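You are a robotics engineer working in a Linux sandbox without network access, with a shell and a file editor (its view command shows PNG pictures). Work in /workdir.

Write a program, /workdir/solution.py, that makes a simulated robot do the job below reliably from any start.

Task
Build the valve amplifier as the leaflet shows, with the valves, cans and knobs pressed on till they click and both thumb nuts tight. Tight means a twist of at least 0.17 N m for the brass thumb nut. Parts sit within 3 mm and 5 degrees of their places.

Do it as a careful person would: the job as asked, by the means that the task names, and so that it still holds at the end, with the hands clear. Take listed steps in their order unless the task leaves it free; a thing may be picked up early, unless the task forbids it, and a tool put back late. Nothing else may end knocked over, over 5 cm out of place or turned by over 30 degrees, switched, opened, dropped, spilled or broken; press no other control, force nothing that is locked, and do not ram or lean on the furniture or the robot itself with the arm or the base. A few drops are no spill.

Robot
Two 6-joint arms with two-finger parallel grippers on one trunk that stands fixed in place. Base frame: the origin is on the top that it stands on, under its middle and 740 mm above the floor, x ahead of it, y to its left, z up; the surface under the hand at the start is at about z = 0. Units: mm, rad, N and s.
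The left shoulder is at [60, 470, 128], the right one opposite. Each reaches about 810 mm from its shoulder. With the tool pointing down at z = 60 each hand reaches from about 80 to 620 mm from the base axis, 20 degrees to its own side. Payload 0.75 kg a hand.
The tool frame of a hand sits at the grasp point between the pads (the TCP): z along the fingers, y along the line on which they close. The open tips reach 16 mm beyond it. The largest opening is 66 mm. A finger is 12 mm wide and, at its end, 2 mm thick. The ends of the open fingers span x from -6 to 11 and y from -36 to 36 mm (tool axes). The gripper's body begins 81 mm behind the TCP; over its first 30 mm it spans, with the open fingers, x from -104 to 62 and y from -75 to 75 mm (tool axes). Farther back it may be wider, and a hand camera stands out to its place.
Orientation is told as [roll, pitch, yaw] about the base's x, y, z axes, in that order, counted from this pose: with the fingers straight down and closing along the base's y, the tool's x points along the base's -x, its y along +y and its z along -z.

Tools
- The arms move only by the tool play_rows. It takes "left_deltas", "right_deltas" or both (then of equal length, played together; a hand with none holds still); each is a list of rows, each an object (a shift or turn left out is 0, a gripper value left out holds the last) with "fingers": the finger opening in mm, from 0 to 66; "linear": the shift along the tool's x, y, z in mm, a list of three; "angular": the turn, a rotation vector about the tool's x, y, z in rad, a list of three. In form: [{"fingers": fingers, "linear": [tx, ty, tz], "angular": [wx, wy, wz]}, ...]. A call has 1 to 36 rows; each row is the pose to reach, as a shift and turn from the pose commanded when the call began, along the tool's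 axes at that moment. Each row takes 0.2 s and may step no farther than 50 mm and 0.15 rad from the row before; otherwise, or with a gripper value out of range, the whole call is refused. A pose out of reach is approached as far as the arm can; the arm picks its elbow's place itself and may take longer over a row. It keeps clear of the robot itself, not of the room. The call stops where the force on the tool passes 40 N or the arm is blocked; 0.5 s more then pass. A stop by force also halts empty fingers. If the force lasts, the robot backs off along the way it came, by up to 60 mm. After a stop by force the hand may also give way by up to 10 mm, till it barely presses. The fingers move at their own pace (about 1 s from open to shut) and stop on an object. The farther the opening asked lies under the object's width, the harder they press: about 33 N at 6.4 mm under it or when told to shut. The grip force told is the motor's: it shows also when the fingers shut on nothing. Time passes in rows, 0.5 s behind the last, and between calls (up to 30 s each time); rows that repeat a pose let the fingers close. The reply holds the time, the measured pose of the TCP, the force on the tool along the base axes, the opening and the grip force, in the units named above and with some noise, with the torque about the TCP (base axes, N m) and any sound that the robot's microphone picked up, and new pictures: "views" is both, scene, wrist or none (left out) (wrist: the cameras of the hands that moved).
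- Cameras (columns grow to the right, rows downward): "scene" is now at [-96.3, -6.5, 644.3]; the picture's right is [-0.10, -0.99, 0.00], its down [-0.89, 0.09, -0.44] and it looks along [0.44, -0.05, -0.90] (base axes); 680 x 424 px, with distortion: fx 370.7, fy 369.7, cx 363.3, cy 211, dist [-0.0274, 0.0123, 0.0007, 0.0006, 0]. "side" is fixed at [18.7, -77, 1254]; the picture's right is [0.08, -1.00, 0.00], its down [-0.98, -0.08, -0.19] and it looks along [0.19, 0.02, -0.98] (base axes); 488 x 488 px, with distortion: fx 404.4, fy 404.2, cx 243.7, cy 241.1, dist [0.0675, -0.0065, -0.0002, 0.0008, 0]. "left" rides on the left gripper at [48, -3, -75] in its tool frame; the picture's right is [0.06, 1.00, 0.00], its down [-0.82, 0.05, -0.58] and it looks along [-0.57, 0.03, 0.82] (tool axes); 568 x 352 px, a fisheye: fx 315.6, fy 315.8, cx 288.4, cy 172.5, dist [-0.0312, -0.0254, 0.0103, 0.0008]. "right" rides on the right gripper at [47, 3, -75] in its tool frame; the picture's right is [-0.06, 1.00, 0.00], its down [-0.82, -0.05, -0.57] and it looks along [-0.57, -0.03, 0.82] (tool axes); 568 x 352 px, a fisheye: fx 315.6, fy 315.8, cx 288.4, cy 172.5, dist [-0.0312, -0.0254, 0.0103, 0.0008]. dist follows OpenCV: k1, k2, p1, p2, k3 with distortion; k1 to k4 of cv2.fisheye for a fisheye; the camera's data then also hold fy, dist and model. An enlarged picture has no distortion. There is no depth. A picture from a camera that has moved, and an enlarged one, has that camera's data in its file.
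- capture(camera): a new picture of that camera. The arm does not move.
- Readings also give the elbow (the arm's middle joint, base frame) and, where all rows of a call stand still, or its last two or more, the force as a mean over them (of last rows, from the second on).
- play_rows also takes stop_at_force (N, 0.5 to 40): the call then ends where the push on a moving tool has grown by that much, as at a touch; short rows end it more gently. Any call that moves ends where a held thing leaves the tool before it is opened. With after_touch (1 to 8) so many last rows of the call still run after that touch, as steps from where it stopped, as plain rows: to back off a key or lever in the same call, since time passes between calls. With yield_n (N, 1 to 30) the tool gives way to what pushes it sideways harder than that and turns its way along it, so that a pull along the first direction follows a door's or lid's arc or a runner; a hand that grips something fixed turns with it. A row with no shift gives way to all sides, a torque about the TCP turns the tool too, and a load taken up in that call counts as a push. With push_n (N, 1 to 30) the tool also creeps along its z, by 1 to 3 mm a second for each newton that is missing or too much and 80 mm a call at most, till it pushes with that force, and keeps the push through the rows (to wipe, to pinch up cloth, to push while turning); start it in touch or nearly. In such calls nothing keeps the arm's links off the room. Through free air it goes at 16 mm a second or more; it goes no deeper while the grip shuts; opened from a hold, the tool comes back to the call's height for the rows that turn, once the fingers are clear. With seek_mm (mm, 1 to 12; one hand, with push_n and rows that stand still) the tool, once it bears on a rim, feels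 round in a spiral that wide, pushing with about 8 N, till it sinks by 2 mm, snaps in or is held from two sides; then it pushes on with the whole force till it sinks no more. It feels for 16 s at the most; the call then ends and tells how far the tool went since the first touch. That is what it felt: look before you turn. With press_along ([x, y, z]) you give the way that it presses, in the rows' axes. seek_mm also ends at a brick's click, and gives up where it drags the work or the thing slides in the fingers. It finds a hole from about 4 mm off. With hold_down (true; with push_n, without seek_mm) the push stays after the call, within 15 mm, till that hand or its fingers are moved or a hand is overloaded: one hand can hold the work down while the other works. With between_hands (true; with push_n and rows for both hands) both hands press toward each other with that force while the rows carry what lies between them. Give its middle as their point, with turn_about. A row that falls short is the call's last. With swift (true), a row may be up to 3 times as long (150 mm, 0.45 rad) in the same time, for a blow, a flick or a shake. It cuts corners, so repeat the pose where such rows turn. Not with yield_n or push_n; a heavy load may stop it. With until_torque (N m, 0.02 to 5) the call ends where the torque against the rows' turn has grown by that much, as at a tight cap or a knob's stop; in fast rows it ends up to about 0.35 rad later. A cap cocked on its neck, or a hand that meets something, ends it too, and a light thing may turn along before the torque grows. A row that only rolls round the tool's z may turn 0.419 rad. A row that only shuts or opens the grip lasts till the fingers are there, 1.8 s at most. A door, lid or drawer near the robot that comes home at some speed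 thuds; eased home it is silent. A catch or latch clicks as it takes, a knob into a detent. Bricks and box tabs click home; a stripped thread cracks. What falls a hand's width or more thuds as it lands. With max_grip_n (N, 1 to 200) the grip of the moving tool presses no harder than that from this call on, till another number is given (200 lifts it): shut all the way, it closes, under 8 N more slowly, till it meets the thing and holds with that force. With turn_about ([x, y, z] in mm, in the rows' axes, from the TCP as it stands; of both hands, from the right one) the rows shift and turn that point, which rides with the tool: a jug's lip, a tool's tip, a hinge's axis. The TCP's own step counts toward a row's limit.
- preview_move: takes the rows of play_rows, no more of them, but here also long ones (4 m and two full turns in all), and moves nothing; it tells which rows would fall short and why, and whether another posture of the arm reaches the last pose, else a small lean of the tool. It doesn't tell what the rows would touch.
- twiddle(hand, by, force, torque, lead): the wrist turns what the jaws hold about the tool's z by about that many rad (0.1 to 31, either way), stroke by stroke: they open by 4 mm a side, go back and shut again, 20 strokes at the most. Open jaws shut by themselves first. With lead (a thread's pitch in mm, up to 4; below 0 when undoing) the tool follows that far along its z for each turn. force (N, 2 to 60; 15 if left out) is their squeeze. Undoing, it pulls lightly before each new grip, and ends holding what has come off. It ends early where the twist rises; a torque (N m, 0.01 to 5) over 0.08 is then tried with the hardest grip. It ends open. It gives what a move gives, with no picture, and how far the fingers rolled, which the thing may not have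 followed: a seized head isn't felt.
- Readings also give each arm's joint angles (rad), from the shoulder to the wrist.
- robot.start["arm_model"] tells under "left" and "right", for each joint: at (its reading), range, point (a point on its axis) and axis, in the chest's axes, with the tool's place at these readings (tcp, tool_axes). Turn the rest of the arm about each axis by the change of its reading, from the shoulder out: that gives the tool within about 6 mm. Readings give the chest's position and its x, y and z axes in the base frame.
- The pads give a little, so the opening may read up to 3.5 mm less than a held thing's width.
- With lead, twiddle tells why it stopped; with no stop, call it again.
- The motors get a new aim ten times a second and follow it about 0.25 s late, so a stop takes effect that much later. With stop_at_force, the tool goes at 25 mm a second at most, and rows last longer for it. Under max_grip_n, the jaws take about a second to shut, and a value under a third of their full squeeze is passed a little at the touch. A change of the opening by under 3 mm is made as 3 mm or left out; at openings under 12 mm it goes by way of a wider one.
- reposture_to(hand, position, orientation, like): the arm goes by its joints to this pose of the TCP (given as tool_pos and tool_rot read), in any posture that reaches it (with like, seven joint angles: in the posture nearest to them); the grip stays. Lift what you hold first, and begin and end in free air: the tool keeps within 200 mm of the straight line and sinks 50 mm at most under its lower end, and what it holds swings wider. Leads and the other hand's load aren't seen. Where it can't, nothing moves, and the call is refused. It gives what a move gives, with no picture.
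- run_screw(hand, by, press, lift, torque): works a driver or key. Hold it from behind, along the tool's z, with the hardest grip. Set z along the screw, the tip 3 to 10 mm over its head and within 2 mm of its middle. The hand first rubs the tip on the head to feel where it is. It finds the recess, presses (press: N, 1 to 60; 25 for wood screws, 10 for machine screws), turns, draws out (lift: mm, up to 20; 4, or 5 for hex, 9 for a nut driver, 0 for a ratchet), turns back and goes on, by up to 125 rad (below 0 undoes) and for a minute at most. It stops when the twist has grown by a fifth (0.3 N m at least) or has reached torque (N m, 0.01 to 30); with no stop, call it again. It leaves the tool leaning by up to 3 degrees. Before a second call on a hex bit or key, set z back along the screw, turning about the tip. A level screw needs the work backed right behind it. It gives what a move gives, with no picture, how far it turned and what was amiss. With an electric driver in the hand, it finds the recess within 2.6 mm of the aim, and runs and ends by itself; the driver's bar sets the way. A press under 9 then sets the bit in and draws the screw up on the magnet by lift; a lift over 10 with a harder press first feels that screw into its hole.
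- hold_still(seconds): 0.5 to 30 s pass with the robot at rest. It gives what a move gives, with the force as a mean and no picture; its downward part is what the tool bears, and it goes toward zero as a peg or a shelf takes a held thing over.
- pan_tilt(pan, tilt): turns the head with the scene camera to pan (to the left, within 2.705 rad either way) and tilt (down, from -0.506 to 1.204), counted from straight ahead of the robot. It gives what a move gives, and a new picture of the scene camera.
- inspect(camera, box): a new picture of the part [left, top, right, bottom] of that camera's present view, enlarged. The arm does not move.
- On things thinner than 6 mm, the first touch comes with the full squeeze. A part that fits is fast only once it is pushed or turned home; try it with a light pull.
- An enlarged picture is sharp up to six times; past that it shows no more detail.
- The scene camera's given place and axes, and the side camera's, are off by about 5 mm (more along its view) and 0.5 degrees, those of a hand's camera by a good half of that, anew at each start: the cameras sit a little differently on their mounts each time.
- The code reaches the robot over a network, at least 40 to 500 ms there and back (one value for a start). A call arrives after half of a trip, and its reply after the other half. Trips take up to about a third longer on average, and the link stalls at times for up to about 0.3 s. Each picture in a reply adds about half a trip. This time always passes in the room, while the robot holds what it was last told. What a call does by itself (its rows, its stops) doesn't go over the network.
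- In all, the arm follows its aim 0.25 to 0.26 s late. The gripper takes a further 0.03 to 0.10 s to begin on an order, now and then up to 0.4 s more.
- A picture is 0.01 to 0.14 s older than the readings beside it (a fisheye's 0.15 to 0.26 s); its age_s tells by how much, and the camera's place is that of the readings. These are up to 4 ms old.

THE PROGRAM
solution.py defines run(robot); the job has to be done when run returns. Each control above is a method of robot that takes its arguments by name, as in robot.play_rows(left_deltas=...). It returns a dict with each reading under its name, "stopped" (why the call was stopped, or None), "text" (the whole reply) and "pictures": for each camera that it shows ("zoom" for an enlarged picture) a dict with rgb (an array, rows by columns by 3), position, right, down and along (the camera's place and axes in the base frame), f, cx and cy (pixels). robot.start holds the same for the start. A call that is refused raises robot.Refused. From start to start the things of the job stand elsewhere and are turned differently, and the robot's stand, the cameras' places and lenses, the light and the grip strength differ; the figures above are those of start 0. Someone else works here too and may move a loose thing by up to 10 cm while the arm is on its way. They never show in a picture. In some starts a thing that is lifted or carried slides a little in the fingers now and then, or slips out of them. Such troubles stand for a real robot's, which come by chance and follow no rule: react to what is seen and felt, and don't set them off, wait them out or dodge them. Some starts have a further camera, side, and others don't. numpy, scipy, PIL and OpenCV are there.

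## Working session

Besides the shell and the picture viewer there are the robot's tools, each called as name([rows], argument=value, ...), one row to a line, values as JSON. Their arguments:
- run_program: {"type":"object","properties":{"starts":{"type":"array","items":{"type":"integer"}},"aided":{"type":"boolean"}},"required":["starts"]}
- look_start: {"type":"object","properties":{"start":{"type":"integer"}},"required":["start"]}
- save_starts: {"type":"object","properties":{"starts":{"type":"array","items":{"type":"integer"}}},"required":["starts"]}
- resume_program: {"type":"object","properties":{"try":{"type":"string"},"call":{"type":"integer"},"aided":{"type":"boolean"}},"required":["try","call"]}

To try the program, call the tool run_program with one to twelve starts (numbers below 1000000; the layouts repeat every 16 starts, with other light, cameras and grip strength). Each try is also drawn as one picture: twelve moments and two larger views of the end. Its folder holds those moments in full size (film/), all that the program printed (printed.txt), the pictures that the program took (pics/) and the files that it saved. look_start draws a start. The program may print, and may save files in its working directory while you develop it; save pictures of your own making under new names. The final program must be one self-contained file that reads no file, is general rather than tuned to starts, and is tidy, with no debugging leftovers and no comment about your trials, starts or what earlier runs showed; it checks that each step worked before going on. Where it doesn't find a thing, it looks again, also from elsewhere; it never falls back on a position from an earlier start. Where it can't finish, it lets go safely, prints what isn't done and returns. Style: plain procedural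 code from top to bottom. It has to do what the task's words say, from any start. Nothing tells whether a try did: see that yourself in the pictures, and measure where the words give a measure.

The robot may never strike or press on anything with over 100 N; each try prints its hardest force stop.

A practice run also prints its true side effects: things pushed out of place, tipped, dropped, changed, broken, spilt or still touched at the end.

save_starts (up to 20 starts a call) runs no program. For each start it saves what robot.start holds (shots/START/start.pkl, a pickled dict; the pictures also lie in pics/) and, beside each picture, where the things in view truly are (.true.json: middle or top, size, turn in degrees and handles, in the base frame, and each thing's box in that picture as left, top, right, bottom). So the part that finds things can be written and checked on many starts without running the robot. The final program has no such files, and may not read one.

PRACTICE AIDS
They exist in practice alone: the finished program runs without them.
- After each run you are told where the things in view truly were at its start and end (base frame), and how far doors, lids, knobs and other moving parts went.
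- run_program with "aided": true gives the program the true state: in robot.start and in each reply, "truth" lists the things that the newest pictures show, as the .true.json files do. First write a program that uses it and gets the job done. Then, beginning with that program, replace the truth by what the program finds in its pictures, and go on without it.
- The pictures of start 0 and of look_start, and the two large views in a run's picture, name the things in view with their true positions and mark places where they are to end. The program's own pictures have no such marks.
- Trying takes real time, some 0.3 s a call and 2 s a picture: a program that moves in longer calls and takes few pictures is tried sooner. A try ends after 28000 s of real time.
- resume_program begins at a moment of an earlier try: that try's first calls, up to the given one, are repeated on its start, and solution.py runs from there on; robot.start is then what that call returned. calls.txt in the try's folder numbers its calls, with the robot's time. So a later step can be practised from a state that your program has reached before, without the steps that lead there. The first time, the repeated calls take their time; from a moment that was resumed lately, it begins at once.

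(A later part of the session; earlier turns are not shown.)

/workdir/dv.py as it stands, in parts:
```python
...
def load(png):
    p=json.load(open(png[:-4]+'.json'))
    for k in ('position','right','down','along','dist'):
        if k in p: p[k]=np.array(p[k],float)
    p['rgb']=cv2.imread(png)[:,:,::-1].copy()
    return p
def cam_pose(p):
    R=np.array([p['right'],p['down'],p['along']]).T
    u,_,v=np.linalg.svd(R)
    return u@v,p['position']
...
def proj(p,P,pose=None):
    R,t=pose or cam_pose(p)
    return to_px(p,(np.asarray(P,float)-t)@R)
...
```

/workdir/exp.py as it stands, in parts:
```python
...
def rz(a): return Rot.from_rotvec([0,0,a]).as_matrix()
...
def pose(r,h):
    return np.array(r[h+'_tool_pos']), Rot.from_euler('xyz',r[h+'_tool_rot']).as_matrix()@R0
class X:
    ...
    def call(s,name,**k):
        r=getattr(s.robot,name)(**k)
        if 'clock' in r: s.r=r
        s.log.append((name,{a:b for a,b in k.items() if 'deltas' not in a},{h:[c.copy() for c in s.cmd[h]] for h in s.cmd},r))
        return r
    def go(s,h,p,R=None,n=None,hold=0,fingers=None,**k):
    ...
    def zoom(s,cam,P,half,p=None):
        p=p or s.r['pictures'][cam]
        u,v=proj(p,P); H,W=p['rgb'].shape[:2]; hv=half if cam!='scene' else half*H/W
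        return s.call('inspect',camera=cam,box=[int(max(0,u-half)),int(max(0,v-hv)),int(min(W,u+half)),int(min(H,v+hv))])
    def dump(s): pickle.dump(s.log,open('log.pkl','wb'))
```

run_program(starts=[1,6], aided=true)

```text
start 1: the program ran to its end; ended at 84 s after 61 calls; force stops 0; side effects: none; picture: runs/005_start1/film.png
truly, at the start (base frame, mm): amplifier chassis middle [315.0, -150.0, 57.0], turned -90.0 degrees; valve guard middle [479.0, -157.0, 19.0], turned -94.0 degrees; output transformer middle [283.0, -392.0, 25.0], turned 19.0 degrees; valve shield middle [583.0, -433.0, 33.0], turned 173.0 degrees; guard spacer middle [99.0, -230.0, 26.0], turned -61.0 degrees; output transformer middle [470.0, -503.0, 25.0], turned -172.0 degrees; valve shield middle [229.0, -459.0, 33.0], turned -176.0 degrees; guard spacer middle [354.0, -446.0, 26.0], turned 21.0 degrees; rectifier valve middle [80.0, -95.0, 16.0], turned 90.0 degrees; capacitor can middle [179.0, 96.0, 15.0], turned -47.0 degrees; capacitor can middle [488.0, 82.0, 20.0], turned -4.0 degrees; input valve middle [148.0, 227.0, 14.0], turned 138.0 degrees; input valve middle [425.0, 280.0, 15.0], turned -110.0 degrees; power valve middle [169.0, -22.0, 45.0], turned 164.0 degrees; power valve middle [530.0, 159.0, 15.0], turned 89.0 degrees; brass thumb nut middle [447.0, -375.0, 7.0], turned -110.0 degrees
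truly, at the end (base frame, mm): amplifier chassis middle [315.0, -150.0, 57.0], turned -90.0 degrees; valve guard middle [479.0, -157.0, 19.0], turned -94.0 degrees; output transformer middle [283.0, -392.0, 25.0], turned 19.0 degrees; valve shield middle [583.0, -433.0, 33.0], turned 173.0 degrees; guard spacer middle [99.0, -230.0, 26.0], turned -61.0 degrees; output transformer middle [470.0, -503.0, 25.0], turned -172.0 degrees; valve shield middle [229.0, -459.0, 33.0], turned -176.0 degrees; guard spacer middle [354.0, -446.0, 26.0], turned 21.0 degrees; rectifier valve middle [80.0, -95.0, 16.0], turned 90.0 degrees; capacitor can middle [179.0, 96.0, 15.0], turned -47.0 degrees; capacitor can middle [488.0, 82.0, 20.0], turned -4.0 degrees; input valve middle [148.0, 227.0, 14.0], turned 138.0 degrees; input valve middle [425.0, 280.0, 15.0], turned -110.0 degrees; power valve middle [169.0, -22.0, 45.0], turned 164.0 degrees; power valve middle [530.0, 159.0, 15.0], turned 89.0 degrees; brass thumb nut middle [447.0, -375.0, 7.0], turned -110.0 degrees
1.9 cmd [ 318. -150.  200.] err [-0.2  0.6 -0.8] [-0.17 -0.52 -0.  ] F [-3.8, -4.0, -2.4] None
1 63.1 cmd [ 321. -150.  200.] err [-0.2 -0.1 -0.1] [-0.17 -0.52 -0.  ] F [-2.0, -4.3, -2.4] None
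1 64.4 cmd [ 324. -150.  200.] err [-0.5  0.2 -0.6] [-0.17 -0.52 -0.  ] F [-2.9, -3.4, -1.6] None
1 65.7 cmd [ 321. -150.  200.] err [ 2.5  0.3 -0.5] [-0.17 -0.52 -0.  ] F [0.7, 1.4, 0.9] None
1 66.9 cmd [ 318. -150.  200.] err [ 2.7  1.1 -2.3] [-0.4  -0.29 -0.  ] F [1.3, 1.0, 1.7] None
1 68.2 cmd [ 315. -150.  200.] err [ 2.6  0.7 -5.4] [-0.92  0.11  0.  ] F [2.8, 2.8, 1.3] None
1 69.4 cmd [ 315. -147.  200.] err [ 0.6 -1.  -5.5] [-0.92  0.11  0.  ] F [0.9, 0.1, -1.0] None
1 70.7 cmd [ 315. -144.  200.] err [ 1.  -1.9 -2.5] [-0.52 -0.23 -0.  ] F [-1.9, -2.7, -1.7] None
1 71.9 cmd [ 315. -141.  200.] err [ 0.5 -2.9 -0.1] [-0.4  -0.29 -0.  ] F [-3.4, -3.9, -2.1] None
1 73.2 cmd [ 315. -144.  200.] err [0.5 0.2 0. ] [-0.4  -0.29 -0.  ] F [0.1, -0.6, 0.7] None
1 74.4 cmd [ 315. -147.  200.] err [ 0.8  1.3 -2.7] [-0.69 -0.11 -0.12] F [2.2, 1.7, 1.3] None
1 75.7 cmd [ 315. -150.  200.] err [ 1.   1.6 -5.8] [-1.09  0.23  0.  ] F [2.4, 2.8, 1.7] None
1 76.9 cmd [ 315. -150.  192.] err [ 1.   0.7 -5.6] [-1.09  0.23  0.  ] F [1.6, 3.2, 2.1] None
1 78.2 cmd [ 315. -150.  184.] err [ 1.3  0.8 -4.6] [-0.92  0.11  0.  ] F [2.1, 3.3, 1.7] None
1 79.4 cmd [ 315. -150.  176.] err [ 1.   0.5 -3.1] [-0.69  0.    0.  ] F [1.3, 2.0, 1.2] None
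1 80.7 cmd [ 315. -150.  184.] err [ 0.4 -0.3 -8.8] [-1.09  0.29  0.  ] F [-1.6, -0.9, -2.5] None
1 82.0 cmd [ 315. -150.  192.] err [ 0.4 -0.3 -9.9] [-1.2   0.29  0.  ] F [-0.8, -0.9, -2.1] None
1 83.2 cmd [ 315. -150.  200.] err [  0.7  -0.1 -10.4] [-1.32  0.4  -0.11] F [-1.2, -1.3, -2.4] None
clock: 84.3
left_tool_pos: [299.1, 469.7, 300.1]
left_tool_rot: [0.0, -0.003, 0.002]
left_contact_force: [0.7, 1.1, -0.5]
left_wrist_torque: [0.02, -0.02, -0.01]
left_gripper_width: 66.1
left_gripper_force: 0.0
left_joint angles: [0.0, -0.37, 0.0, 1.703, 0.0, 1.805, 0.0]
left_elbow: [7.0, 469.9, 428.9]
right_tool_pos: [314.4, -150.1, 197.1]
right_tool_rot: [-0.021, 0.017, -0.002]
right_contact_force: [-0.7, -1.2, -2.2]
right_wrist_torque: [0.08, -0.11, 0.0]
right_gripper_width: 66.1
right_gripper_force: 0.0
right_joint angles: [0.899, 0.188, 0.0, 1.433, 0.002, 1.55, 0.899]
right_elbow: [131.2, -379.9, 412.0]
chest position: [0.0, -0.2, 128.0]
chest axes: [[1.0, 0.0, 0.0], [0.0, 1.0, 0.0], [0.0, 0.0, 1.0]]
head pan, tilt: [-0.199, 1.098] 0.28301405906677246

start 6: the program ran to its end; ended at 71 s after 61 calls; force stops 0; side effects: none; picture: runs/005_start6/film.png
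truly, at the start (base frame, mm): amplifier chassis middle [315.0, -100.0, 57.0], turned -90.0 degrees; valve guard middle [475.0, -70.0, 19.0], turned -89.0 degrees; output transformer middle [469.0, -341.0, 25.0], turned 42.0 degrees; valve shield middle [326.0, -352.0, 33.0], turned 139.0 degrees; guard spacer middle [455.0, -423.0, 26.0], turned 20.0 degrees; output transformer middle [492.0, -492.0, 25.0], turned -44.0 degrees; valve shield middle [299.0, -424.0, 33.0], turned 164.0 degrees; guard spacer middle [397.0, -431.0, 26.0], turned -90.0 degrees; rectifier valve middle [376.0, 327.0, 16.0], turned 11.0 degrees; capacitor can middle [372.0, 128.0, 43.0], turned 178.0 degrees; capacitor can middle [213.0, 263.0, 15.0], turned 98.0 degrees; input valve middle [508.0, 296.0, 15.0], turned -164.0 degrees; input valve middle [113.0, 93.0, 15.0], turned -117.0 degrees; power valve middle [194.0, 146.0, 15.0], turned 102.0 degrees; power valve middle [565.0, 150.0, 15.0], turned -44.0 degrees; brass thumb nut middle [618.0, -407.0, 7.0], turned 3.0 degrees
truly, at the end (base frame, mm): amplifier chassis middle [315.0, -100.0, 57.0], turned -90.0 degrees; valve guard middle [475.0, -70.0, 19.0], turned -89.0 degrees; output transformer middle [469.0, -341.0, 25.0], turned 42.0 degrees; valve shield middle [326.0, -352.0, 33.0], turned 139.0 degrees; guard spacer middle [455.0, -423.0, 26.0], turned 20.0 degrees; output transformer middle [492.0, -492.0, 25.0], turned -44.0 degrees; valve shield middle [299.0, -424.0, 33.0], turned 164.0 degrees; guard spacer middle [397.0, -431.0, 26.0], turned -90.0 degrees; rectifier valve middle [376.0, 327.0, 16.0], turned 11.0 degrees; capacitor can middle [372.0, 128.0, 43.0], turned 178.0 degrees; capacitor can middle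 [213.0, 263.0, 15.0], turned 98.0 degrees; input valve middle [508.0, 296.0, 15.0], turned -164.0 degrees; input valve middle [113.0, 93.0, 15.0], turned -117.0 degrees; power valve middle [194.0, 146.0, 15.0], turned 102.0 degrees; power valve middle [565.0, 150.0, 15.0], turned -44.0 degrees; brass thumb nut middle [618.0, -407.0, 7.0], turned 3.0 degrees
 cmd [ 318. -100.  200.] err [-0.6 -1.3  2.3] [ 0.11 -0.63 -0.11] F [-3.8, -4.0, -1.7] None
1 54.5 cmd [ 321. -100.  200.] err [-0.8 -0.2  2.4] [ 0.11 -0.63 -0.11] F [-2.6, -4.3, -1.8] None
1 55.5 cmd [ 324. -100.  200.] err [-1.  -0.6  1.9] [ 0.11 -0.63 -0.11] F [-2.1, -4.5, -2.0] None
1 56.5 cmd [ 321. -100.  200.] err [ 2.1 -0.4  1.8] [ 0.11 -0.63 -0.11] F [-0.2, -0.1, 1.5] None
1 57.5 cmd [ 318. -100.  200.] err [3.1 0.1 0.8] [-0.   -0.4  -0.11] F [2.1, 1.3, 1.0] None
1 58.5 cmd [ 315. -100.  200.] err [ 2.9  0.2 -2.3] [-0.52 -0.11 -0.12] F [2.6, 2.3, 2.1] None
1 59.5 cmd [315. -97. 200.] err [ 1.4 -1.3 -1.5] [-0.4  -0.23 -0.17] F [-2.6, -3.7, -2.1] None
1 60.6 cmd [315. -94. 200.] err [ 1.5 -2.4  0.8] [-0.   -0.4  -0.17] F [-2.3, -4.3, -1.6] None
1 61.5 cmd [315. -91. 200.] err [ 0.7 -1.9  1.2] [ 0.11 -0.52 -0.17] F [-2.2, -3.8, -2.0] None
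1 62.5 cmd [315. -94. 200.] err [0.7 1.2 1.2] [ 0.11 -0.52 -0.17] F [0.0, 0.4, 1.1] None
1 63.5 cmd [315. -97. 200.] err [-0.9  1.4 -4.5] [-0.69  0.   -0.11] F [1.2, 3.2, 1.1] None
1 64.5 cmd [ 315. -100.  200.] err [ 0.3  1.8 -7.8] [-0.97  0.17 -0.23] F [2.0, 4.0, 1.9] None
1 65.5 cmd [ 315. -100.  192.] err [ 0.7  2.1 -6.3] [-0.92  0.17 -0.11] F [1.7, 3.7, 1.2] None
1 66.5 cmd [ 315. -100.  184.] err [ 0.5  1.7 -6.3] [-0.92  0.12 -0.11] F [1.9, 4.5, 1.8] None
1 67.4 cmd [ 315. -100.  176.] err [ 0.3  1.1 -5.8] [-0.92  0.17 -0.11] F [2.8, 4.1, 1.7] None
1 68.4 cmd [ 315. -100.  184.] err [  0.1   0.6 -10.1] [-1.09  0.29 -0.17] F [-1.2, -0.4, -2.4] None
1 69.4 cmd [ 315. -100.  192.] err [  0.2   0.7 -11. ] [-1.2   0.29 -0.17] F [-0.7, -1.0, -2.2] None
1 70.4 cmd [ 315. -100.  200.] err [  0.4   0.7 -10.1] [-1.09  0.29 -0.17] F [-0.3, -1.7, -2.7] None
clock: 71.2
left_tool_pos: [298.5, 473.8, 298.8]
left_tool_rot: [-0.019, 0.002, 0.003]
left_contact_force: [0.1, -0.6, 0.0]
left_wrist_torque: [0.02, -0.01, -0.01]
left_gripper_width: 66.0
left_gripper_force: 0.1
left_joint angles: [-0.033, -0.368, 0.0, 1.707, 0.021, 1.808, -0.026]
left_elbow: [7.0, 468.1, 429.0]
right_tool_pos: [314.1, -99.5, 200.9]
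right_tool_rot: [-0.019, 0.01, -0.003]
right_contact_force: [-2.6, -3.5, -2.6]
right_wrist_torque: [0.06, -0.05, -0.01]
right_gripper_width: 66.0
right_gripper_force: 0.0
right_joint angles: [0.97, 0.332, 0.0, 1.213, -0.002, 1.621, 0.974]
right_elbow: [147.0, -343.1, 391.9]
chest position: [0.0, -0.1, 127.9]
chest axes: [[1.0, 0.0, 0.0], [0.0, 1.0, 0.0], [0.0, 0.0, 1.0]]
head pan, tilt: [-0.201, 1.101] 0.23570919036865234
```

```bash
cd /workdir; ls -la --time-style=full-iso runs/00[56]*/{solution.py,log.pkl}; head -22 runs/006*/printed.txt;  tail -14 runs/006*/printed.txt; tail -3 runs/006*/calls.txt
```

```text
-rw-r--r-- 1 agent agent 42793397 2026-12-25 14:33:51.771741159 +0000 runs/005_start1/log.pkl
-rw-r--r-- 1 agent agent     1287 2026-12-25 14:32:49.898334060 +0000 runs/005_start1/solution.py
-rw-r--r-- 1 agent agent 42793744 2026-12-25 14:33:47.715741342 +0000 runs/005_start6/log.pkl
-rw-r--r-- 1 agent agent     1287 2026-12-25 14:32:49.783781356 +0000 runs/005_start6/solution.pyhead: cannot open 'runs/006*/printed.txt' for reading: No such file or directory
tail: cannot open 'runs/006*/printed.txt' for reading: No such file or directory
tail: cannot open 'runs/006*/calls.txt' for reading: No such file or directory
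```

```bash
cd /workdir; cat > ba.py <<'E'
from dv import *
import pickle,sys
from scipy.optimize import least_squares
from scipy import ndimage as ni
def model(g):
    xa,xb,yf,xc,yb,zs,rp,xd,yd,rd,zp=g
    S=np.array([[-xb,yf],[-xa,yf],[xa,yf],[xb,yf],[-xc,yb],[0,yb],[xc,yb]])
    C=np.c_[S,np.full(7,zs)]
    a=np.arange(8)*np.pi/4
    pins=np.concatenate([c+np.c_[rp*np.cos(a),rp*np.sin(a),0*a] for c in C])
    a=np.radians(np.linspace(-45,225,11))
    dots=np.concatenate([np.c_[s*xd+rd*np.cos(a),yd+rd*np.sin(a),0*a+zp] for s in(-1,1)])
    return C,np.r_[pins,dots]
g0=np.array([29.,87.5,-6,52,64,58,9,50,-70,19,42])
def blobs(p,scale):
    g=p['rgb'].astype(np.float32).mean(-1)
    k=int(scale*14)|1
    bg=cv2.morphologyEx(cv2.GaussianBlur(g,(0,0),0.7),cv2.MORPH_CLOSE,cv2.getStructuringElement(cv2.MORPH_ELLIPSE,(k,k)))
    d=1-g/np.maximum(bg,1)
    lab,n=ni.label((d>0.28)&(bg>0.5*np.percentile(g,95)))
    out=[]
    for i,s in enumerate(ni.find_objects(lab)):
        s=tuple(slice(max(0,a.start-2),a.stop+2) for a in s)
        m=lab[s]==i+1; a=m.sum()
        if a<2: continue
        w=np.clip(d[s]-0.12,0,0.3)*ni.binary_dilation(m)
        y,x=np.mgrid[s[0].start:s[0].start+w.shape[0],s[1].start:s[1].start+w.shape[1]]
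        cx,cy=(w*x).sum()/w.sum(),(w*y).sum()/w.sum()
        ev=np.linalg.eigvalsh(np.cov(np.c_[x[m],y[m]].T)+np.eye(2)/12) if a>2 else [1,1]
        fill=a/(4*np.pi*np.sqrt(ev[0]*ev[1]))
        if ev[1]/ev[0]<4 and (fill>0.85 or a<12): out.append((cx,cy,2*np.sqrt(a/np.pi)/scale))
    return np.array(out)
def posev(R,t,v): return Rot.from_rotvec(v[:3]).as_matrix()@R,t+v[3:]
def fit(p,Rc,tc,g=g0):
    R,t=cam_pose(p); R,t=Rc.T@R,Rc.T@(t-tc)
    C,P=model(g)
    sc=p['f']/np.linalg.norm(t-[0,0,50])*(1.1 if 'dist' in p else 1.25)
    B=blobs(p,sc); big=B[(B[:,2]>5.5)&(B[:,2]<14)][:,:2]; small=B[B[:,2]<5][:,:2]
    uv=proj(p,C,(R,t)); best=None
    for b in big:
        for u in uv:
            if np.linalg.norm(b-u)<45*sc:
                d=np.linalg.norm(uv[:,None]+(b-u)-big,axis=-1); s=np.exp(-(d.min(1)/(7*sc))**2).sum()-np.linalg.norm(b-u)/sc/100
                if best is None or s>best[0]: best=(s,d)
    if best is None: return None
    d=best[1]; ok=d.min(1)<12*sc; A,U=C[ok],big[d.argmin(1)[ok]]
    v=np.zeros(6)
    for it,tol in enumerate((3,2,1,0.7,0)):
        v=least_squares(lambda v:np.r_[(proj(p,A,posev(R,t,v))-U).ravel()/0.3,v[:3]/0.07,v[3:]/12],v,loss='soft_l1').x
        if not tol: break
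        d=np.linalg.norm(proj(p,P,posev(R,t,v))[:,None]-small,axis=-1); ok=d.min(1)<tol*sc
        A,U=P[ok],small[d.argmin(1)[ok]]
        if ok.sum()<8: return None
    return dict(p=p,R0=R,t0=t,v=v,idx=np.nonzero(ok)[0],U=U,res=np.sqrt(((proj(p,A,posev(R,t,v))-U)**2).mean()))
if __name__=='__main__':
    F=[]
    for run in ('005_start1','005_start6'):
        log=pickle.load(open(f'runs/{run}/log.pkl','rb'))
        ch=log[1][3]['truth'][0]; tc=np.array(ch['centre'][:2]+[0.]); Rc=Rot.from_euler('z',ch['yaw'],degrees=True).as_matrix()
        for i,(n,k,c,r) in enumerate(log):
            if n=='inspect':
                f=fit(r['pictures']['zoom'],Rc,tc)
                if f and len(f['idx'])>20: F.append(f); print(run,i,k['camera'],len(f['idx']),'%.2f'%f['res'],np.degrees(f['v'][:3]),f['v'][3:])
    def res(x):
        g=g0.copy(); g[[0,1,3,4,5,6,7,8,9]]=x[:9]; P=model(g)[1]
        return np.concatenate([(proj(f['p'],P[f['idx']],posev(f['R0'],f['t0'],x[9+6*i:15+6*i]))-f['U']).ravel() for i,f in enumerate(F)]+[[(x[6]-50)*100]])
    s=least_squares(res,np.r_[g0[[0,1,3,4,5,6,7,8,9]],np.concatenate([f['v'] for f in F])],loss='soft_l1',f_scale=0.3,x_scale='jac',max_nfev=20)
    print('xa xb xc yb zs rp xd yd rd',s.x[:9],np.sqrt((s.fun**2).mean()),np.median(abs(s.fun)))
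E
python3 ba.py
```

```text
005_start1 3 scene 31 0.56 [-0.19  1.6   0.34] [11.55  3.56  5.02]
005_start1 4 scene 48 0.80 [ 0.7   0.91 -0.12] [ 1.82  0.55 -9.93]
005_start1 5 scene 34 0.83 [0.99 1.12 0.05] [  5.97  -1.43 -13.41]
005_start1 6 scene 27 0.82 [ 3.81 -0.68 -1.43] [-24.63 -32.62 -29.13]
005_start1 7 scene 32 0.89 [4.66 2.61 1.16] [ 27.62 -44.2  -32.25]
005_start1 8 scene 27 0.63 [1.11 2.81 1.21] [ 25.45 -19.7    9.42]
005_start1 10 right 42 0.67 [ 0.91 -1.79 -2.39] [-5.41  0.05 -2.88]
005_start1 12 right 51 0.64 [-0.58 -1.24 -2.03] [-0.23  4.16  1.63]
005_start1 14 right 51 0.80 [-0.53 -0.97 -2.07] [ 2.04  5.56 -1.  ]
005_start1 16 right 51 0.64 [-0.57 -1.24 -2.01] [-0.65  4.05  1.67]
005_start1 18 right 43 0.67 [ 0.83 -1.75 -2.38] [-5.16  0.33 -2.9 ]
005_start1 20 right 47 0.66 [-0.58 -0.43 -2.22] [ 2.32  7.79 -0.18]
005_start1 22 right 56 0.71 [ 0.21 -0.66 -2.2 ] [0.86 4.95 0.24]
005_start1 24 right 24 0.82 [-0.35 -1.18 -1.88] [-0.39  5.81 -0.51]
005_start1 26 right 24 0.59 [-1.45 -3.44 -2.62] [-11.76   7.87   3.81]
005_start1 28 right 45 0.82 [-0.43 -1.53 -1.93] [-1.31  2.76  2.39]
005_start1 30 right 34 0.57 [-1.18 -0.34 -2.14] [4.04 5.88 0.92]
005_start1 32 right 38 0.77 [ 0.81 -0.24 -1.97] [ 3.07 -1.35 -0.24]
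005_start1 34 right 27 0.60 [ 4.36 -0.3  -1.95] [  0.85 -11.55  -5.52]
005_start1 36 right 36 0.74 [ 0.49 -0.19 -1.58] [ 3.    2.89 -2.32]
005_start1 38 right 27 0.43 [ 0.67 -0.95 -2.23] [-1.77  0.72 -0.5 ]
005_start1 40 right 23 0.49 [ 0.38 -0.69 -1.82] [ 0.88  1.19 -0.08]
005_start6 3 scene 24 0.64 [-0.43  1.09  0.41] [17.16 -0.79  3.68]
005_start6 4 scene 44 1.05 [ 0.75 -0.06 -0.28] [  0.14  -5.11 -15.59]
005_start6 5 scene 24 0.60 [-0.09 -0.96 -0.92] [-15.53  -0.1   -4.59]
005_start6 8 scene 24 0.89 [1.65 2.32 1.45] [ 33.71 -28.96  -2.16]
005_start6 10 right 42 0.67 [ 1.02 -2.97 -0.87] [-4.21 -2.33 -6.42]
005_start6 12 right 51 0.62 [-0.55 -2.28 -0.52] [ 2.66  4.13 -0.78]
005_start6 14 right 52 0.81 [-0.66 -2.12 -0.56] [ 2.69  7.41 -4.23]
005_start6 16 right 52 0.66 [-0.5  -2.26 -0.5 ] [ 2.67  3.78 -0.77]
005_start6 18 right 43 0.70 [ 0.9  -3.15 -0.97] [-4.87 -1.42 -6.22]
005_start6 20 right 45 0.63 [-0.28 -1.88 -0.64] [ 0.31  5.87 -4.43]
005_start6 22 right 57 0.66 [ 0.36 -1.95 -0.74] [-0.29  3.87 -4.6 ]
005_start6 24 right 22 1.10 [-0.54 -3.75 -0.44] [-6.23  5.82 -5.57]
005_start6 26 right 24 0.62 [-1.52 -4.48 -0.99] [-9.5   5.8   0.72]
005_start6 28 right 47 0.81 [-1.19 -3.3  -0.35] [-1.05  5.34  2.01]
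005_start6 30 right 36 0.56 [-1.   -1.45 -0.54] [ 6.85  5.9  -1.79]
005_start6 32 right 38 0.75 [ 0.73 -1.3  -0.46] [ 5.72 -1.18 -2.51]
005_start6 34 right 28 0.73 [ 4.39 -1.66 -0.5 ] [  1.93 -13.29  -9.24]
005_start6 36 right 38 0.69 [ 0.69 -1.37  0.04] [ 4.69  1.19 -5.65]
005_start6 38 right 27 0.43 [ 0.88 -2.13 -0.73] [-0.26 -0.75 -4.48]
005_start6 40 right 23 0.50 [ 0.52 -1.89 -0.19] [ 2.45 -0.88 -3.53]
xa xb xc yb zs rp xd yd rd [ 30.35  89.05  52.63  64.85  56.35   8.83  49.99 -69.85  18.99] 0.14329706768314904 0.030697406998129395
```

```bash
cd /workdir; cat > ba2.py <<'E'
from ba import *
import ba
from exp import pose
g1=np.array([30,88,-6,52,64,56.2,8.73,49.4,-69.1,18.77,42])
out={}
for run in ('005_start1','005_start6'):
    log=pickle.load(open(f'runs/{run}/log.pkl','rb'))
    print({t['name'] for l in log for t in l[3].get('truth',[])})
    ch=log[1][3]['truth'][0]; tc=np.array(ch['centre'][:2]+[0.]); Rc=Rot.from_euler('z',ch['yaw'],degrees=True).as_matrix()
    out[run]=[]
    for i,(n,k,c,r) in enumerate(log):
        for cam,p in r['pictures'].items():
            f=fit(p,Rc,tc,g1) if cam!='scene' else None
            if f and len(f['idx'])>12:
                R,t=posev(f['R0'],f['t0'],f['v']); R,t=Rc@R,Rc@t+tc
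                if 'right_tool_pos' in r: last=r
                f.update(R=R,t=t,cam=k.get('camera',cam),i=i,q=np.array(last['right_joint angles']),tool=pose(last,'right'),Rc=Rc,tc=tc,zoom=cam=='zoom')
                out[run].append(f)
                R0,t0=cam_pose(p); tcp=R@(R0.T@(f['tool'][0]-t0))+t
                if run[-1]=='1' and f['cam']=='right' and (cam=='zoom' or i>40): print(i,cam,len(f['idx']),'%.2f'%f['res'],f['tool'][0],'rot',np.degrees(Rc@f['v'][:3]),'tcp',tcp-f['tool'][0],f['q'][[0,1,3,4,5,6]])
pickle.dump(out,open('v/poses.pkl','wb'))
E
python3 ba2.py
```

```text
{'valve shield', 'rectifier valve', 'valve guard', 'power valve', 'amplifier chassis', 'guard spacer', 'input valve', 'brass thumb nut', 'output transformer', 'capacitor can'}Traceback (most recent call last):
  File "/workdir/ba2.py", line 17, in <module>
    f.update(R=R,t=t,cam=k.get('camera',cam),i=i,q=np.array(last['right_joint angles']),tool=pose(last,'right'),Rc=Rc,tc=tc,zoom=cam=='zoom')
                                                            ^^^^
NameError: name 'last' is not defined. Did you mean: 'list'?
```

```bash
cd /workdir; sed -i "s/        for cam,p in r\['pictures'\].items():/        if 'right_tool_pos' in r: last=r\n&/" ba2.py; python3 ba2.py
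```

```text
{'brass thumb nut', 'capacitor can', 'power valve', 'input valve', 'rectifier valve', 'valve guard', 'amplifier chassis', 'output transformer', 'guard spacer', 'valve shield'}
10 zoom 55 0.06 [ 313.5 -151.5  219.2] rot [-0.86  0.25 -2.12] tcp [ 3.92 -2.02 -1.91] [ 0.9   0.16  1.39 -0.01  1.59  0.9 ]
12 zoom 64 0.11 [ 314.8 -150.8  219.7] rot [-0.88  0.24 -2.12] tcp [ 4.11 -2.44 -1.83] [ 0.9   0.17  1.38 -0.01  1.59 -0.59]
14 zoom 64 0.06 [ 315.  -150.7  219.5] rot [-0.9   0.23 -2.11] tcp [ 4.45 -2.   -1.83] [ 0.9   0.17  1.38 -0.01  1.59 -2.09]
16 zoom 64 0.14 [ 315.3 -150.5  219.4] rot [-0.86  0.23 -2.11] tcp [ 4.   -2.06 -1.77] [ 0.9   0.17  1.38 -0.01  1.59 -0.6 ]
18 zoom 55 0.08 [ 314.8 -150.2  219.2] rot [-0.83  0.26 -2.1 ] tcp [ 3.9  -2.17 -2.09] [ 0.9   0.17  1.38 -0.01  1.59  0.89]
20 zoom 60 0.15 [ 315.  -150.4  218.9] rot [-0.82  0.2  -2.11] tcp [ 4.11 -1.97 -2.07] [ 0.9   0.17  1.38 -0.01  1.59  2.4 ]
22 zoom 77 0.08 [315.5 -72.3 199.4] rot [-0.89  0.1  -2.13] tcp [ 4.28 -1.89 -1.86] [ 1.    0.41  1.1  -0.01  1.64  2.5 ]
24 zoom 30 0.12 [ 316.3 -229.1  194.1] rot [-0.8   0.33 -2.05] tcp [ 3.69 -1.97 -1.88] [ 0.76 -0.01  1.69 -0.01  1.47  2.26]
26 zoom 24 0.03 [ 316.2 -229.3  194.2] rot [-0.84  0.29 -2.06] tcp [ 3.35 -1.81 -2.01] [ 0.76 -0.01  1.7  -0.01  1.47  0.76]
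28 zoom 63 0.08 [ 315.7 -229.1  178.7] rot [-0.84  0.35 -2.02] tcp [ 3.56 -2.19 -1.81] [ 0.76 -0.01  1.75 -0.01  1.41 -0.74]
30 zoom 42 0.07 [ 264.9 -152.   179.7] rot [-0.94  0.16 -2.05] tcp [ 4.31 -2.55 -1.58] [ 1.    0.07  1.64 -0.01  1.43 -0.5 ]
32 zoom 47 0.04 [ 363.9 -151.5  179.2] rot [-0.85  0.34 -2.07] tcp [ 3.76 -2.25 -1.87] [ 0.81  0.28  1.35 -0.01  1.5  -0.69]
34 zoom 28 0.33 [ 364.7 -151.4  179.2] rot [-0.84  0.42 -2.09] tcp [ 3.87 -1.9  -1.95] [ 0.81  0.29  1.35 -0.01  1.51  0.81]
36 zoom 65 0.12 [ 267.8 -150.8  170.1] rot [-0.9   0.13 -2.04] tcp [ 4.16 -2.22 -1.98] [ 1.    0.1   1.64 -0.01  1.42  1.  ]
38 zoom 45 0.08 [265.2 -71.4 176.8] rot [-0.85  0.06 -2.07] tcp [ 4.19 -2.47 -1.81] [ 1.1   0.31  1.32 -0.01  1.51  1.1 ]
40 zoom 38 0.09 [ 267.  -227.9  174.2] rot [-0.89  0.26 -2.02] tcp [ 4.03 -2.12 -1.77] [ 0.87 -0.11  1.87 -0.01  1.39  0.87]
41 right 56 0.06 [ 315.9 -151.   199.9] rot [-0.83  0.1  -2.07] tcp [ 3.75 -1.81 -1.8 ] [ 0.9   0.17  1.45 -0.01  1.52  0.9 ]
42 right 56 0.07 [ 317.8 -149.4  199.2] rot [-0.8   0.12 -2.06] tcp [ 3.75 -1.88 -1.74] [ 0.9   0.18  1.44 -0.01  1.52  0.9 ]
43 right 54 0.06 [ 320.8 -150.1  199.9] rot [-0.81  0.11 -2.03] tcp [ 3.77 -1.76 -1.9 ] [ 0.89  0.18  1.43 -0.01  1.52  0.89]
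44 right 55 0.07 [ 323.5 -149.8  199.4] rot [-0.84  0.07 -2.05] tcp [ 3.87 -1.56 -1.73] [ 0.89  0.19  1.43 -0.01  1.52  0.89]
45 right 56 0.07 [ 323.5 -149.7  199.5] rot [-0.84  0.05 -2.05] tcp [ 3.75 -1.61 -1.73] [ 0.89  0.19  1.42 -0.01  1.53  0.89]
46 right 56 0.07 [ 320.7 -148.9  197.7] rot [-0.79  0.11 -2.05] tcp [ 3.84 -1.63 -1.66] [ 0.89  0.19  1.43 -0.01  1.53  0.89]
47 right 56 0.06 [ 317.6 -149.3  194.6] rot [-0.79  0.04 -2.07] tcp [ 4.03 -1.73 -1.57] [ 0.9   0.19  1.44 -0.01  1.52  0.9 ]
48 right 56 0.07 [ 315.6 -148.   194.5] rot [-0.82  0.03 -2.04] tcp [ 4.14 -1.99 -1.81] [ 0.9   0.19  1.44 -0.01  1.52  0.9 ]
49 right 56 0.07 [ 316.  -145.9  197.5] rot [-0.98  0.14 -2.05] tcp [ 3.51 -2.36 -3.09] [ 0.91  0.19  1.43 -0.01  1.53  0.91]
50 right 56 0.07 [ 315.5 -143.9  199.9] rot [-0.84  0.12 -2.08] tcp [ 3.97 -1.83 -1.76] [ 0.91  0.19  1.42 -0.01  1.53  0.91]
51 right 56 0.07 [ 315.5 -143.8  200. ] rot [-0.84  0.12 -2.07] tcp [ 3.98 -1.77 -1.71] [ 0.91  0.19  1.42 -0.01  1.53  0.91]
52 right 55 0.06 [ 315.8 -145.7  197.3] rot [-0.8   0.11 -2.06] tcp [ 3.96 -1.62 -1.58] [ 0.91  0.19  1.43 -0.01  1.53  0.91]
53 right 56 0.07 [ 316.  -148.4  194.2] rot [-0.85  0.08 -2.04] tcp [ 4.1  -1.55 -1.68] [ 0.9   0.19  1.44 -0.01  1.53  0.9 ]
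54 right 56 0.06 [ 316.  -149.3  186.4] rot [-0.86  0.08 -2.04] tcp [ 3.97 -1.37 -1.17] [ 0.9   0.19  1.47 -0.01  1.5   0.9 ]
55 right 54 0.07 [ 316.3 -149.2  179.4] rot [-0.87  0.09 -2.03] tcp [ 3.93 -1.84 -1.74] [ 0.9   0.19  1.49 -0.01  1.48  0.9 ]
56 right 54 0.06 [ 316.  -149.5  172.9] rot [-0.86  0.1  -2.04] tcp [ 3.96 -1.89 -1.32] [ 0.9   0.19  1.51 -0.01  1.45  0.9 ]
57 right 52 0.06 [ 315.4 -150.3  175.2] rot [-0.82  0.08 -2.03] tcp [ 4.05 -1.66 -2.34] [ 0.9   0.19  1.5  -0.01  1.47  0.9 ]
58 right 54 0.06 [ 315.4 -150.3  182.1] rot [-0.87  0.08 -2.04] tcp [ 3.88 -1.76 -1.76] [ 0.9   0.19  1.48 -0.01  1.49  0.9 ]
59 right 53 0.06 [ 315.7 -150.1  189.6] rot [-0.89  0.08 -2.03] tcp [ 3.89 -1.85 -2.17] [ 0.9   0.19  1.46 -0.01  1.52  0.9 ]
{'brass thumb nut', 'capacitor can', 'power valve', 'input valve', 'rectifier valve', 'valve guard', 'amplifier chassis', 'output transformer', 'guard spacer', 'valve shield'}
```

```bash
cd /workdir; cat > ba3.py <<'E'
from dv import *
import pickle
from exp import pose
from scipy.optimize import least_squares
D=pickle.load(open('v/poses.pkl','rb'))
for run,F in D.items():
    for f in [f for f in F if f['cam']=='right' and f['zoom']][:6]:
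        R0,t0=cam_pose(f['p']); p,R=f['tool']
        tcp=f['R']@(R0.T@(p-t0))+f['t']
        print(R.T@(t0-p),np.degrees(Rot.from_matrix(R.T@R0).as_rotvec()),'| rot',np.degrees(f['Rc']@f['v'][:3]),'tcp',tcp-p)
for s in range(16):
    st=pickle.load(open(f'shots/{s}/start.pkl','rb')); o=[]
    for h in('left','right'):
        R0,t0=cam_pose(st['pictures'][h]); p,R=pose(st,h); o+=[R.T@(t0-p),np.degrees(Rot.from_matrix(R.T@R0).as_rotvec())]
    print(s,*o,st['pictures']['right']['f'],st['pictures']['right']['rgb'].shape,st['pictures']['scene']['f'])
E
python3 ba3.py
```

```text
[ 48.01   2.73 -75.31] [-26.84 -28.55  90.18] | rot [-0.86  0.25 -2.12] tcp [ 3.92 -2.02 -1.91]
[ 47.67   3.62 -75.19] [-26.83 -28.54  90.1 ] | rot [-0.88  0.24 -2.12] tcp [ 4.11 -2.44 -1.83]
[ 46.91   3.18 -75.15] [-26.93 -28.5   90.16] | rot [-0.9   0.23 -2.11] tcp [ 4.45 -2.   -1.83]
[ 47.75   3.42 -75.19] [-26.77 -28.42  90.18] | rot [-0.86  0.23 -2.11] tcp [ 4.   -2.06 -1.77]
[ 48.     2.91 -75.46] [-26.83 -28.56  90.21] | rot [-0.83  0.26 -2.1 ] tcp [ 3.9  -2.17 -2.09]
[ 47.61   2.14 -75.43] [-26.94 -28.52  90.18] | rot [-0.82  0.2  -2.11] tcp [ 4.11 -1.97 -2.07]
[ 46.8    2.83 -75.28] [-26.92 -28.58  90.2 ] | rot [-2.03  0.14 -0.6 ] tcp [ 1.86 -3.41 -5.3 ]
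[ 47.39   2.36 -75.18] [-26.83 -28.59  90.19] | rot [-1.91  0.25 -0.62] tcp [ 3.03 -6.53 -5.07]
[ 48.3    2.9  -75.16] [-26.87 -28.52  90.15] | rot [-2.01  0.4  -0.61] tcp [ 5.98 -5.46 -5.08]
[ 47.65   2.31 -74.97] [-26.88 -28.52  90.13] | rot [-1.9   0.23 -0.6 ] tcp [ 2.84 -6.43 -5.03]
[ 47.24   2.81 -75.01] [-26.95 -28.54  90.2 ] | rot [-2.04  0.13 -0.62] tcp [ 2.12 -3.61 -5.21]
[ 47.44   3.08 -75.23] [-26.93 -28.52  90.17] | rot [-2.14  0.26 -0.61] tcp [ 5.02 -2.41 -5.4 ]
0 [ 48.44  -3.39 -75.23] [-28.1  -26.52  83.67] [ 47.38   3.37 -75.39] [-26.93 -28.53  90.17] 315.6 (352, 568, 3) 370.7
1 [ 46.26  -2.95 -75.64] [-28.06 -26.44  83.57] [ 48.37   2.6  -74.77] [-26.89 -28.6   90.21] 315.6 (352, 568, 3) 277.0
2 [ 47.32  -1.66 -75.49] [-28.18 -26.42  83.67] [ 47.32   2.42 -75.2 ] [-26.95 -28.54  90.27] 315.6 (352, 568, 3) 302.3
3 [ 46.81  -3.43 -75.63] [-28.02 -26.4   83.56] [ 48.4    3.14 -75.03] [-26.8  -28.56  90.26] 315.6 (352, 568, 3) 373.9
4 [ 46.67  -2.73 -75.59] [-28.06 -26.5   83.65] [ 48.53   2.85 -75.36] [-26.8  -28.5   90.23] 315.6 (352, 568, 3) 380.9
5 [ 46.67  -2.18 -75.8 ] [-28.12 -26.36  83.62] [ 47.49   2.62 -74.93] [-26.87 -28.55  90.19] 315.6 (352, 568, 3) 367.3
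6 [ 48.57  -2.49 -75.49] [-28.12 -26.4   83.55] [ 47.12   3.02 -75.19] [-26.98 -28.61  90.21] 315.6 (352, 568, 3) 354.3
7 [ 47.11  -3.67 -75.57] [-28.08 -26.44  83.6 ] [ 48.07   3.27 -75.29] [-26.87 -28.48  90.17] 315.6 (352, 568, 3) 372.1
8 [ 47.53  -2.15 -75.29] [-28.18 -26.46  83.63] [ 47.32   2.37 -75.29] [-27.03 -28.57  90.18] 315.6 (352, 568, 3) 310.6
9 [ 47.02  -2.59 -75.21] [-28.09 -26.37  83.65] [ 47.88   2.2  -75.27] [-26.9  -28.46  90.23] 315.6 (352, 568, 3) 370.2
10 [ 48.23  -2.37 -75.29] [-28.03 -26.56  83.65] [ 47.07   2.74 -75.29] [-26.89 -28.64  90.22] 315.6 (352, 568, 3) 375.5
11 [ 48.43  -2.22 -75.49] [-27.97 -26.41  83.6 ] [ 46.77   2.84 -75.19] [-26.79 -28.49  90.15] 315.6 (352, 568, 3) 328.1
12 [ 46.72  -3.16 -75.41] [-28.17 -26.53  83.6 ] [ 48.05   2.92 -75.24] [-26.92 -28.59  90.24] 315.6 (352, 568, 3) 338.0
13 [ 46.47  -2.49 -75.5 ] [-28.04 -26.38  83.64] [ 47.82   2.47 -74.97] [-26.83 -28.56  90.21] 315.6 (352, 568, 3) 297.3
14 [ 48.33  -3.39 -75.61] [-28.05 -26.34  83.62] [ 47.47   3.12 -75.21] [-26.88 -28.4   90.24] 315.6 (352, 568, 3) 383.6
15 [ 47.63  -2.19 -75.5 ] [-28.08 -26.44  83.61] [ 47.42   2.37 -75.09] [-26.92 -28.51  90.2 ] 315.6 (352, 568, 3) 275.3
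```

```bash
cd /workdir; cat >> exp.py <<'E'
J=[0,1,3,4,5,6]
def chain(m,q):
    R,t=np.eye(3),np.array([0,0,128.]); A=[];P=[]
    for k,j in enumerate(J):
        a=np.array(m['axis'][j]); a/=np.linalg.norm(a); p=np.array(m['point'][j])
        A.append(R@a); P.append(R@p+t)
        Q=Rot.from_rotvec(a*(q[k]-m['at'][j])).as_matrix(); t=t+R@(p-Q@p); R=R@Q
    u,_,v=np.linalg.svd(np.array(m['tool_axes']).T)
    return R@np.array(m['tcp'])+t,R@u@v,np.array(A),np.array(P)
def ik(m,p,R,q):
    q=np.array(q,float); lim=np.array(m['range'])[J]
    for i in range(60):
        c,Q,A,P=chain(m,q); e=np.r_[p-c,300*Rot.from_matrix(R@Q.T).as_rotvec()]
        if abs(e).max()<0.05: return q if ((q>lim[:,0]+.1)&(q<lim[:,1]-.1)).all() else None
        Jm=np.c_[np.cross(A,c-P),300*A].T
        d=np.linalg.solve(Jm.T@Jm+100*np.eye(6),Jm.T@e); q+=d/max(1,abs(d).max()/0.4)
def rpy(R): return list(Rot.from_matrix(R@R0).as_euler('xyz'))
E
cat > solution.py <<'E'
import sys; sys.path.insert(0,'/workdir')
from exp import *
def run(robot):
    x=X(robot); x.quiet=True
    c=np.array(robot.start['truth'][0]['centre']); c[2]=45
    rng=np.random.default_rng(int(c[1]**2))
    park={'left':[300,480,300],'right':[300,-480,300]}
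    def to(h,p,R,q=None):
        q=np.array(x.r[h+'_joint angles']) if q is None else np.insert(q,2,0)
        r=x.call('reposture_to',hand=h,position=list(map(float,p)),orientation=rpy(R),like=list(map(float,q)))
        x.cmd[h]=[np.array(p,float),R]
    for h in park: to(h,park[h],R0)
    for h,s in(('right',-1),('left',1)):
        m=robot.start['arm_model'][h]; q0=np.array(x.r[h+'_joint angles'])[J]; S=[]
        while len(S)<22:
            p=np.array([rng.uniform(170,400),s*rng.uniform(-100,330),rng.uniform(230,330)])
            if np.linalg.norm(p-c)>400: continue
            R=Rot.from_rotvec(np.r_[rng.normal(0,0.35,2),0]).as_matrix()@rz(rng.uniform(-3,3))@R0
            cam=p+R@[47,0,-75]; d=R.T@(c-cam); d/=np.linalg.norm(d)
            if R[2,2]>-0.65 or np.degrees(np.arccos(d@[-.45,0,.89]))>22 or (p+R@[-104,0,-100])[0]>480: continue
            q=ik(m,p,R,q0)
            if q is None or abs(q[3])>1.2 or q[4]<0.4 or q[2]<0.5: continue
            S.append((p,R,q))
        S.sort(key=lambda a:a[2][5])
        for p,R,q in S:
            try: to(h,p,R,q)
            except robot.Refused as e: print(e); continue
            x.call('hold_still',seconds=0.6)
            r=x.call('capture',camera=h)
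            x.zoom(h,c,int(np.clip(30000/np.linalg.norm(p+R@[47,0,-75]-c),60,150)),r['pictures'][h])
        to(h,park[h],R0,q0)
    if c[1]<-140:
        r=x.call('pan_tilt',pan=0,tilt=0.6); pic=r['pictures']['scene']
        a,d,w=pic['along'],pic['down'],pic['right']; P=pic['position']+a*480+d*70
        for yv,f in((w,66),(w,30),(a,30),(-a,30)):
            R=np.c_[np.cross(yv,d),yv,d]
            q=ik(robot.start['arm_model']['right'],P,R,np.array(x.r['right_joint angles'])[J])
            if q is None: print('no'); continue
            to('right',P,R,q); x.go('right',P,R,hold=5,fingers=f,views='scene')
            x.zoom('scene',P-d*75,110,pic); x.zoom('scene',P-d*30,55,pic)
    x.dump()
E
```

```text
(no output)
```

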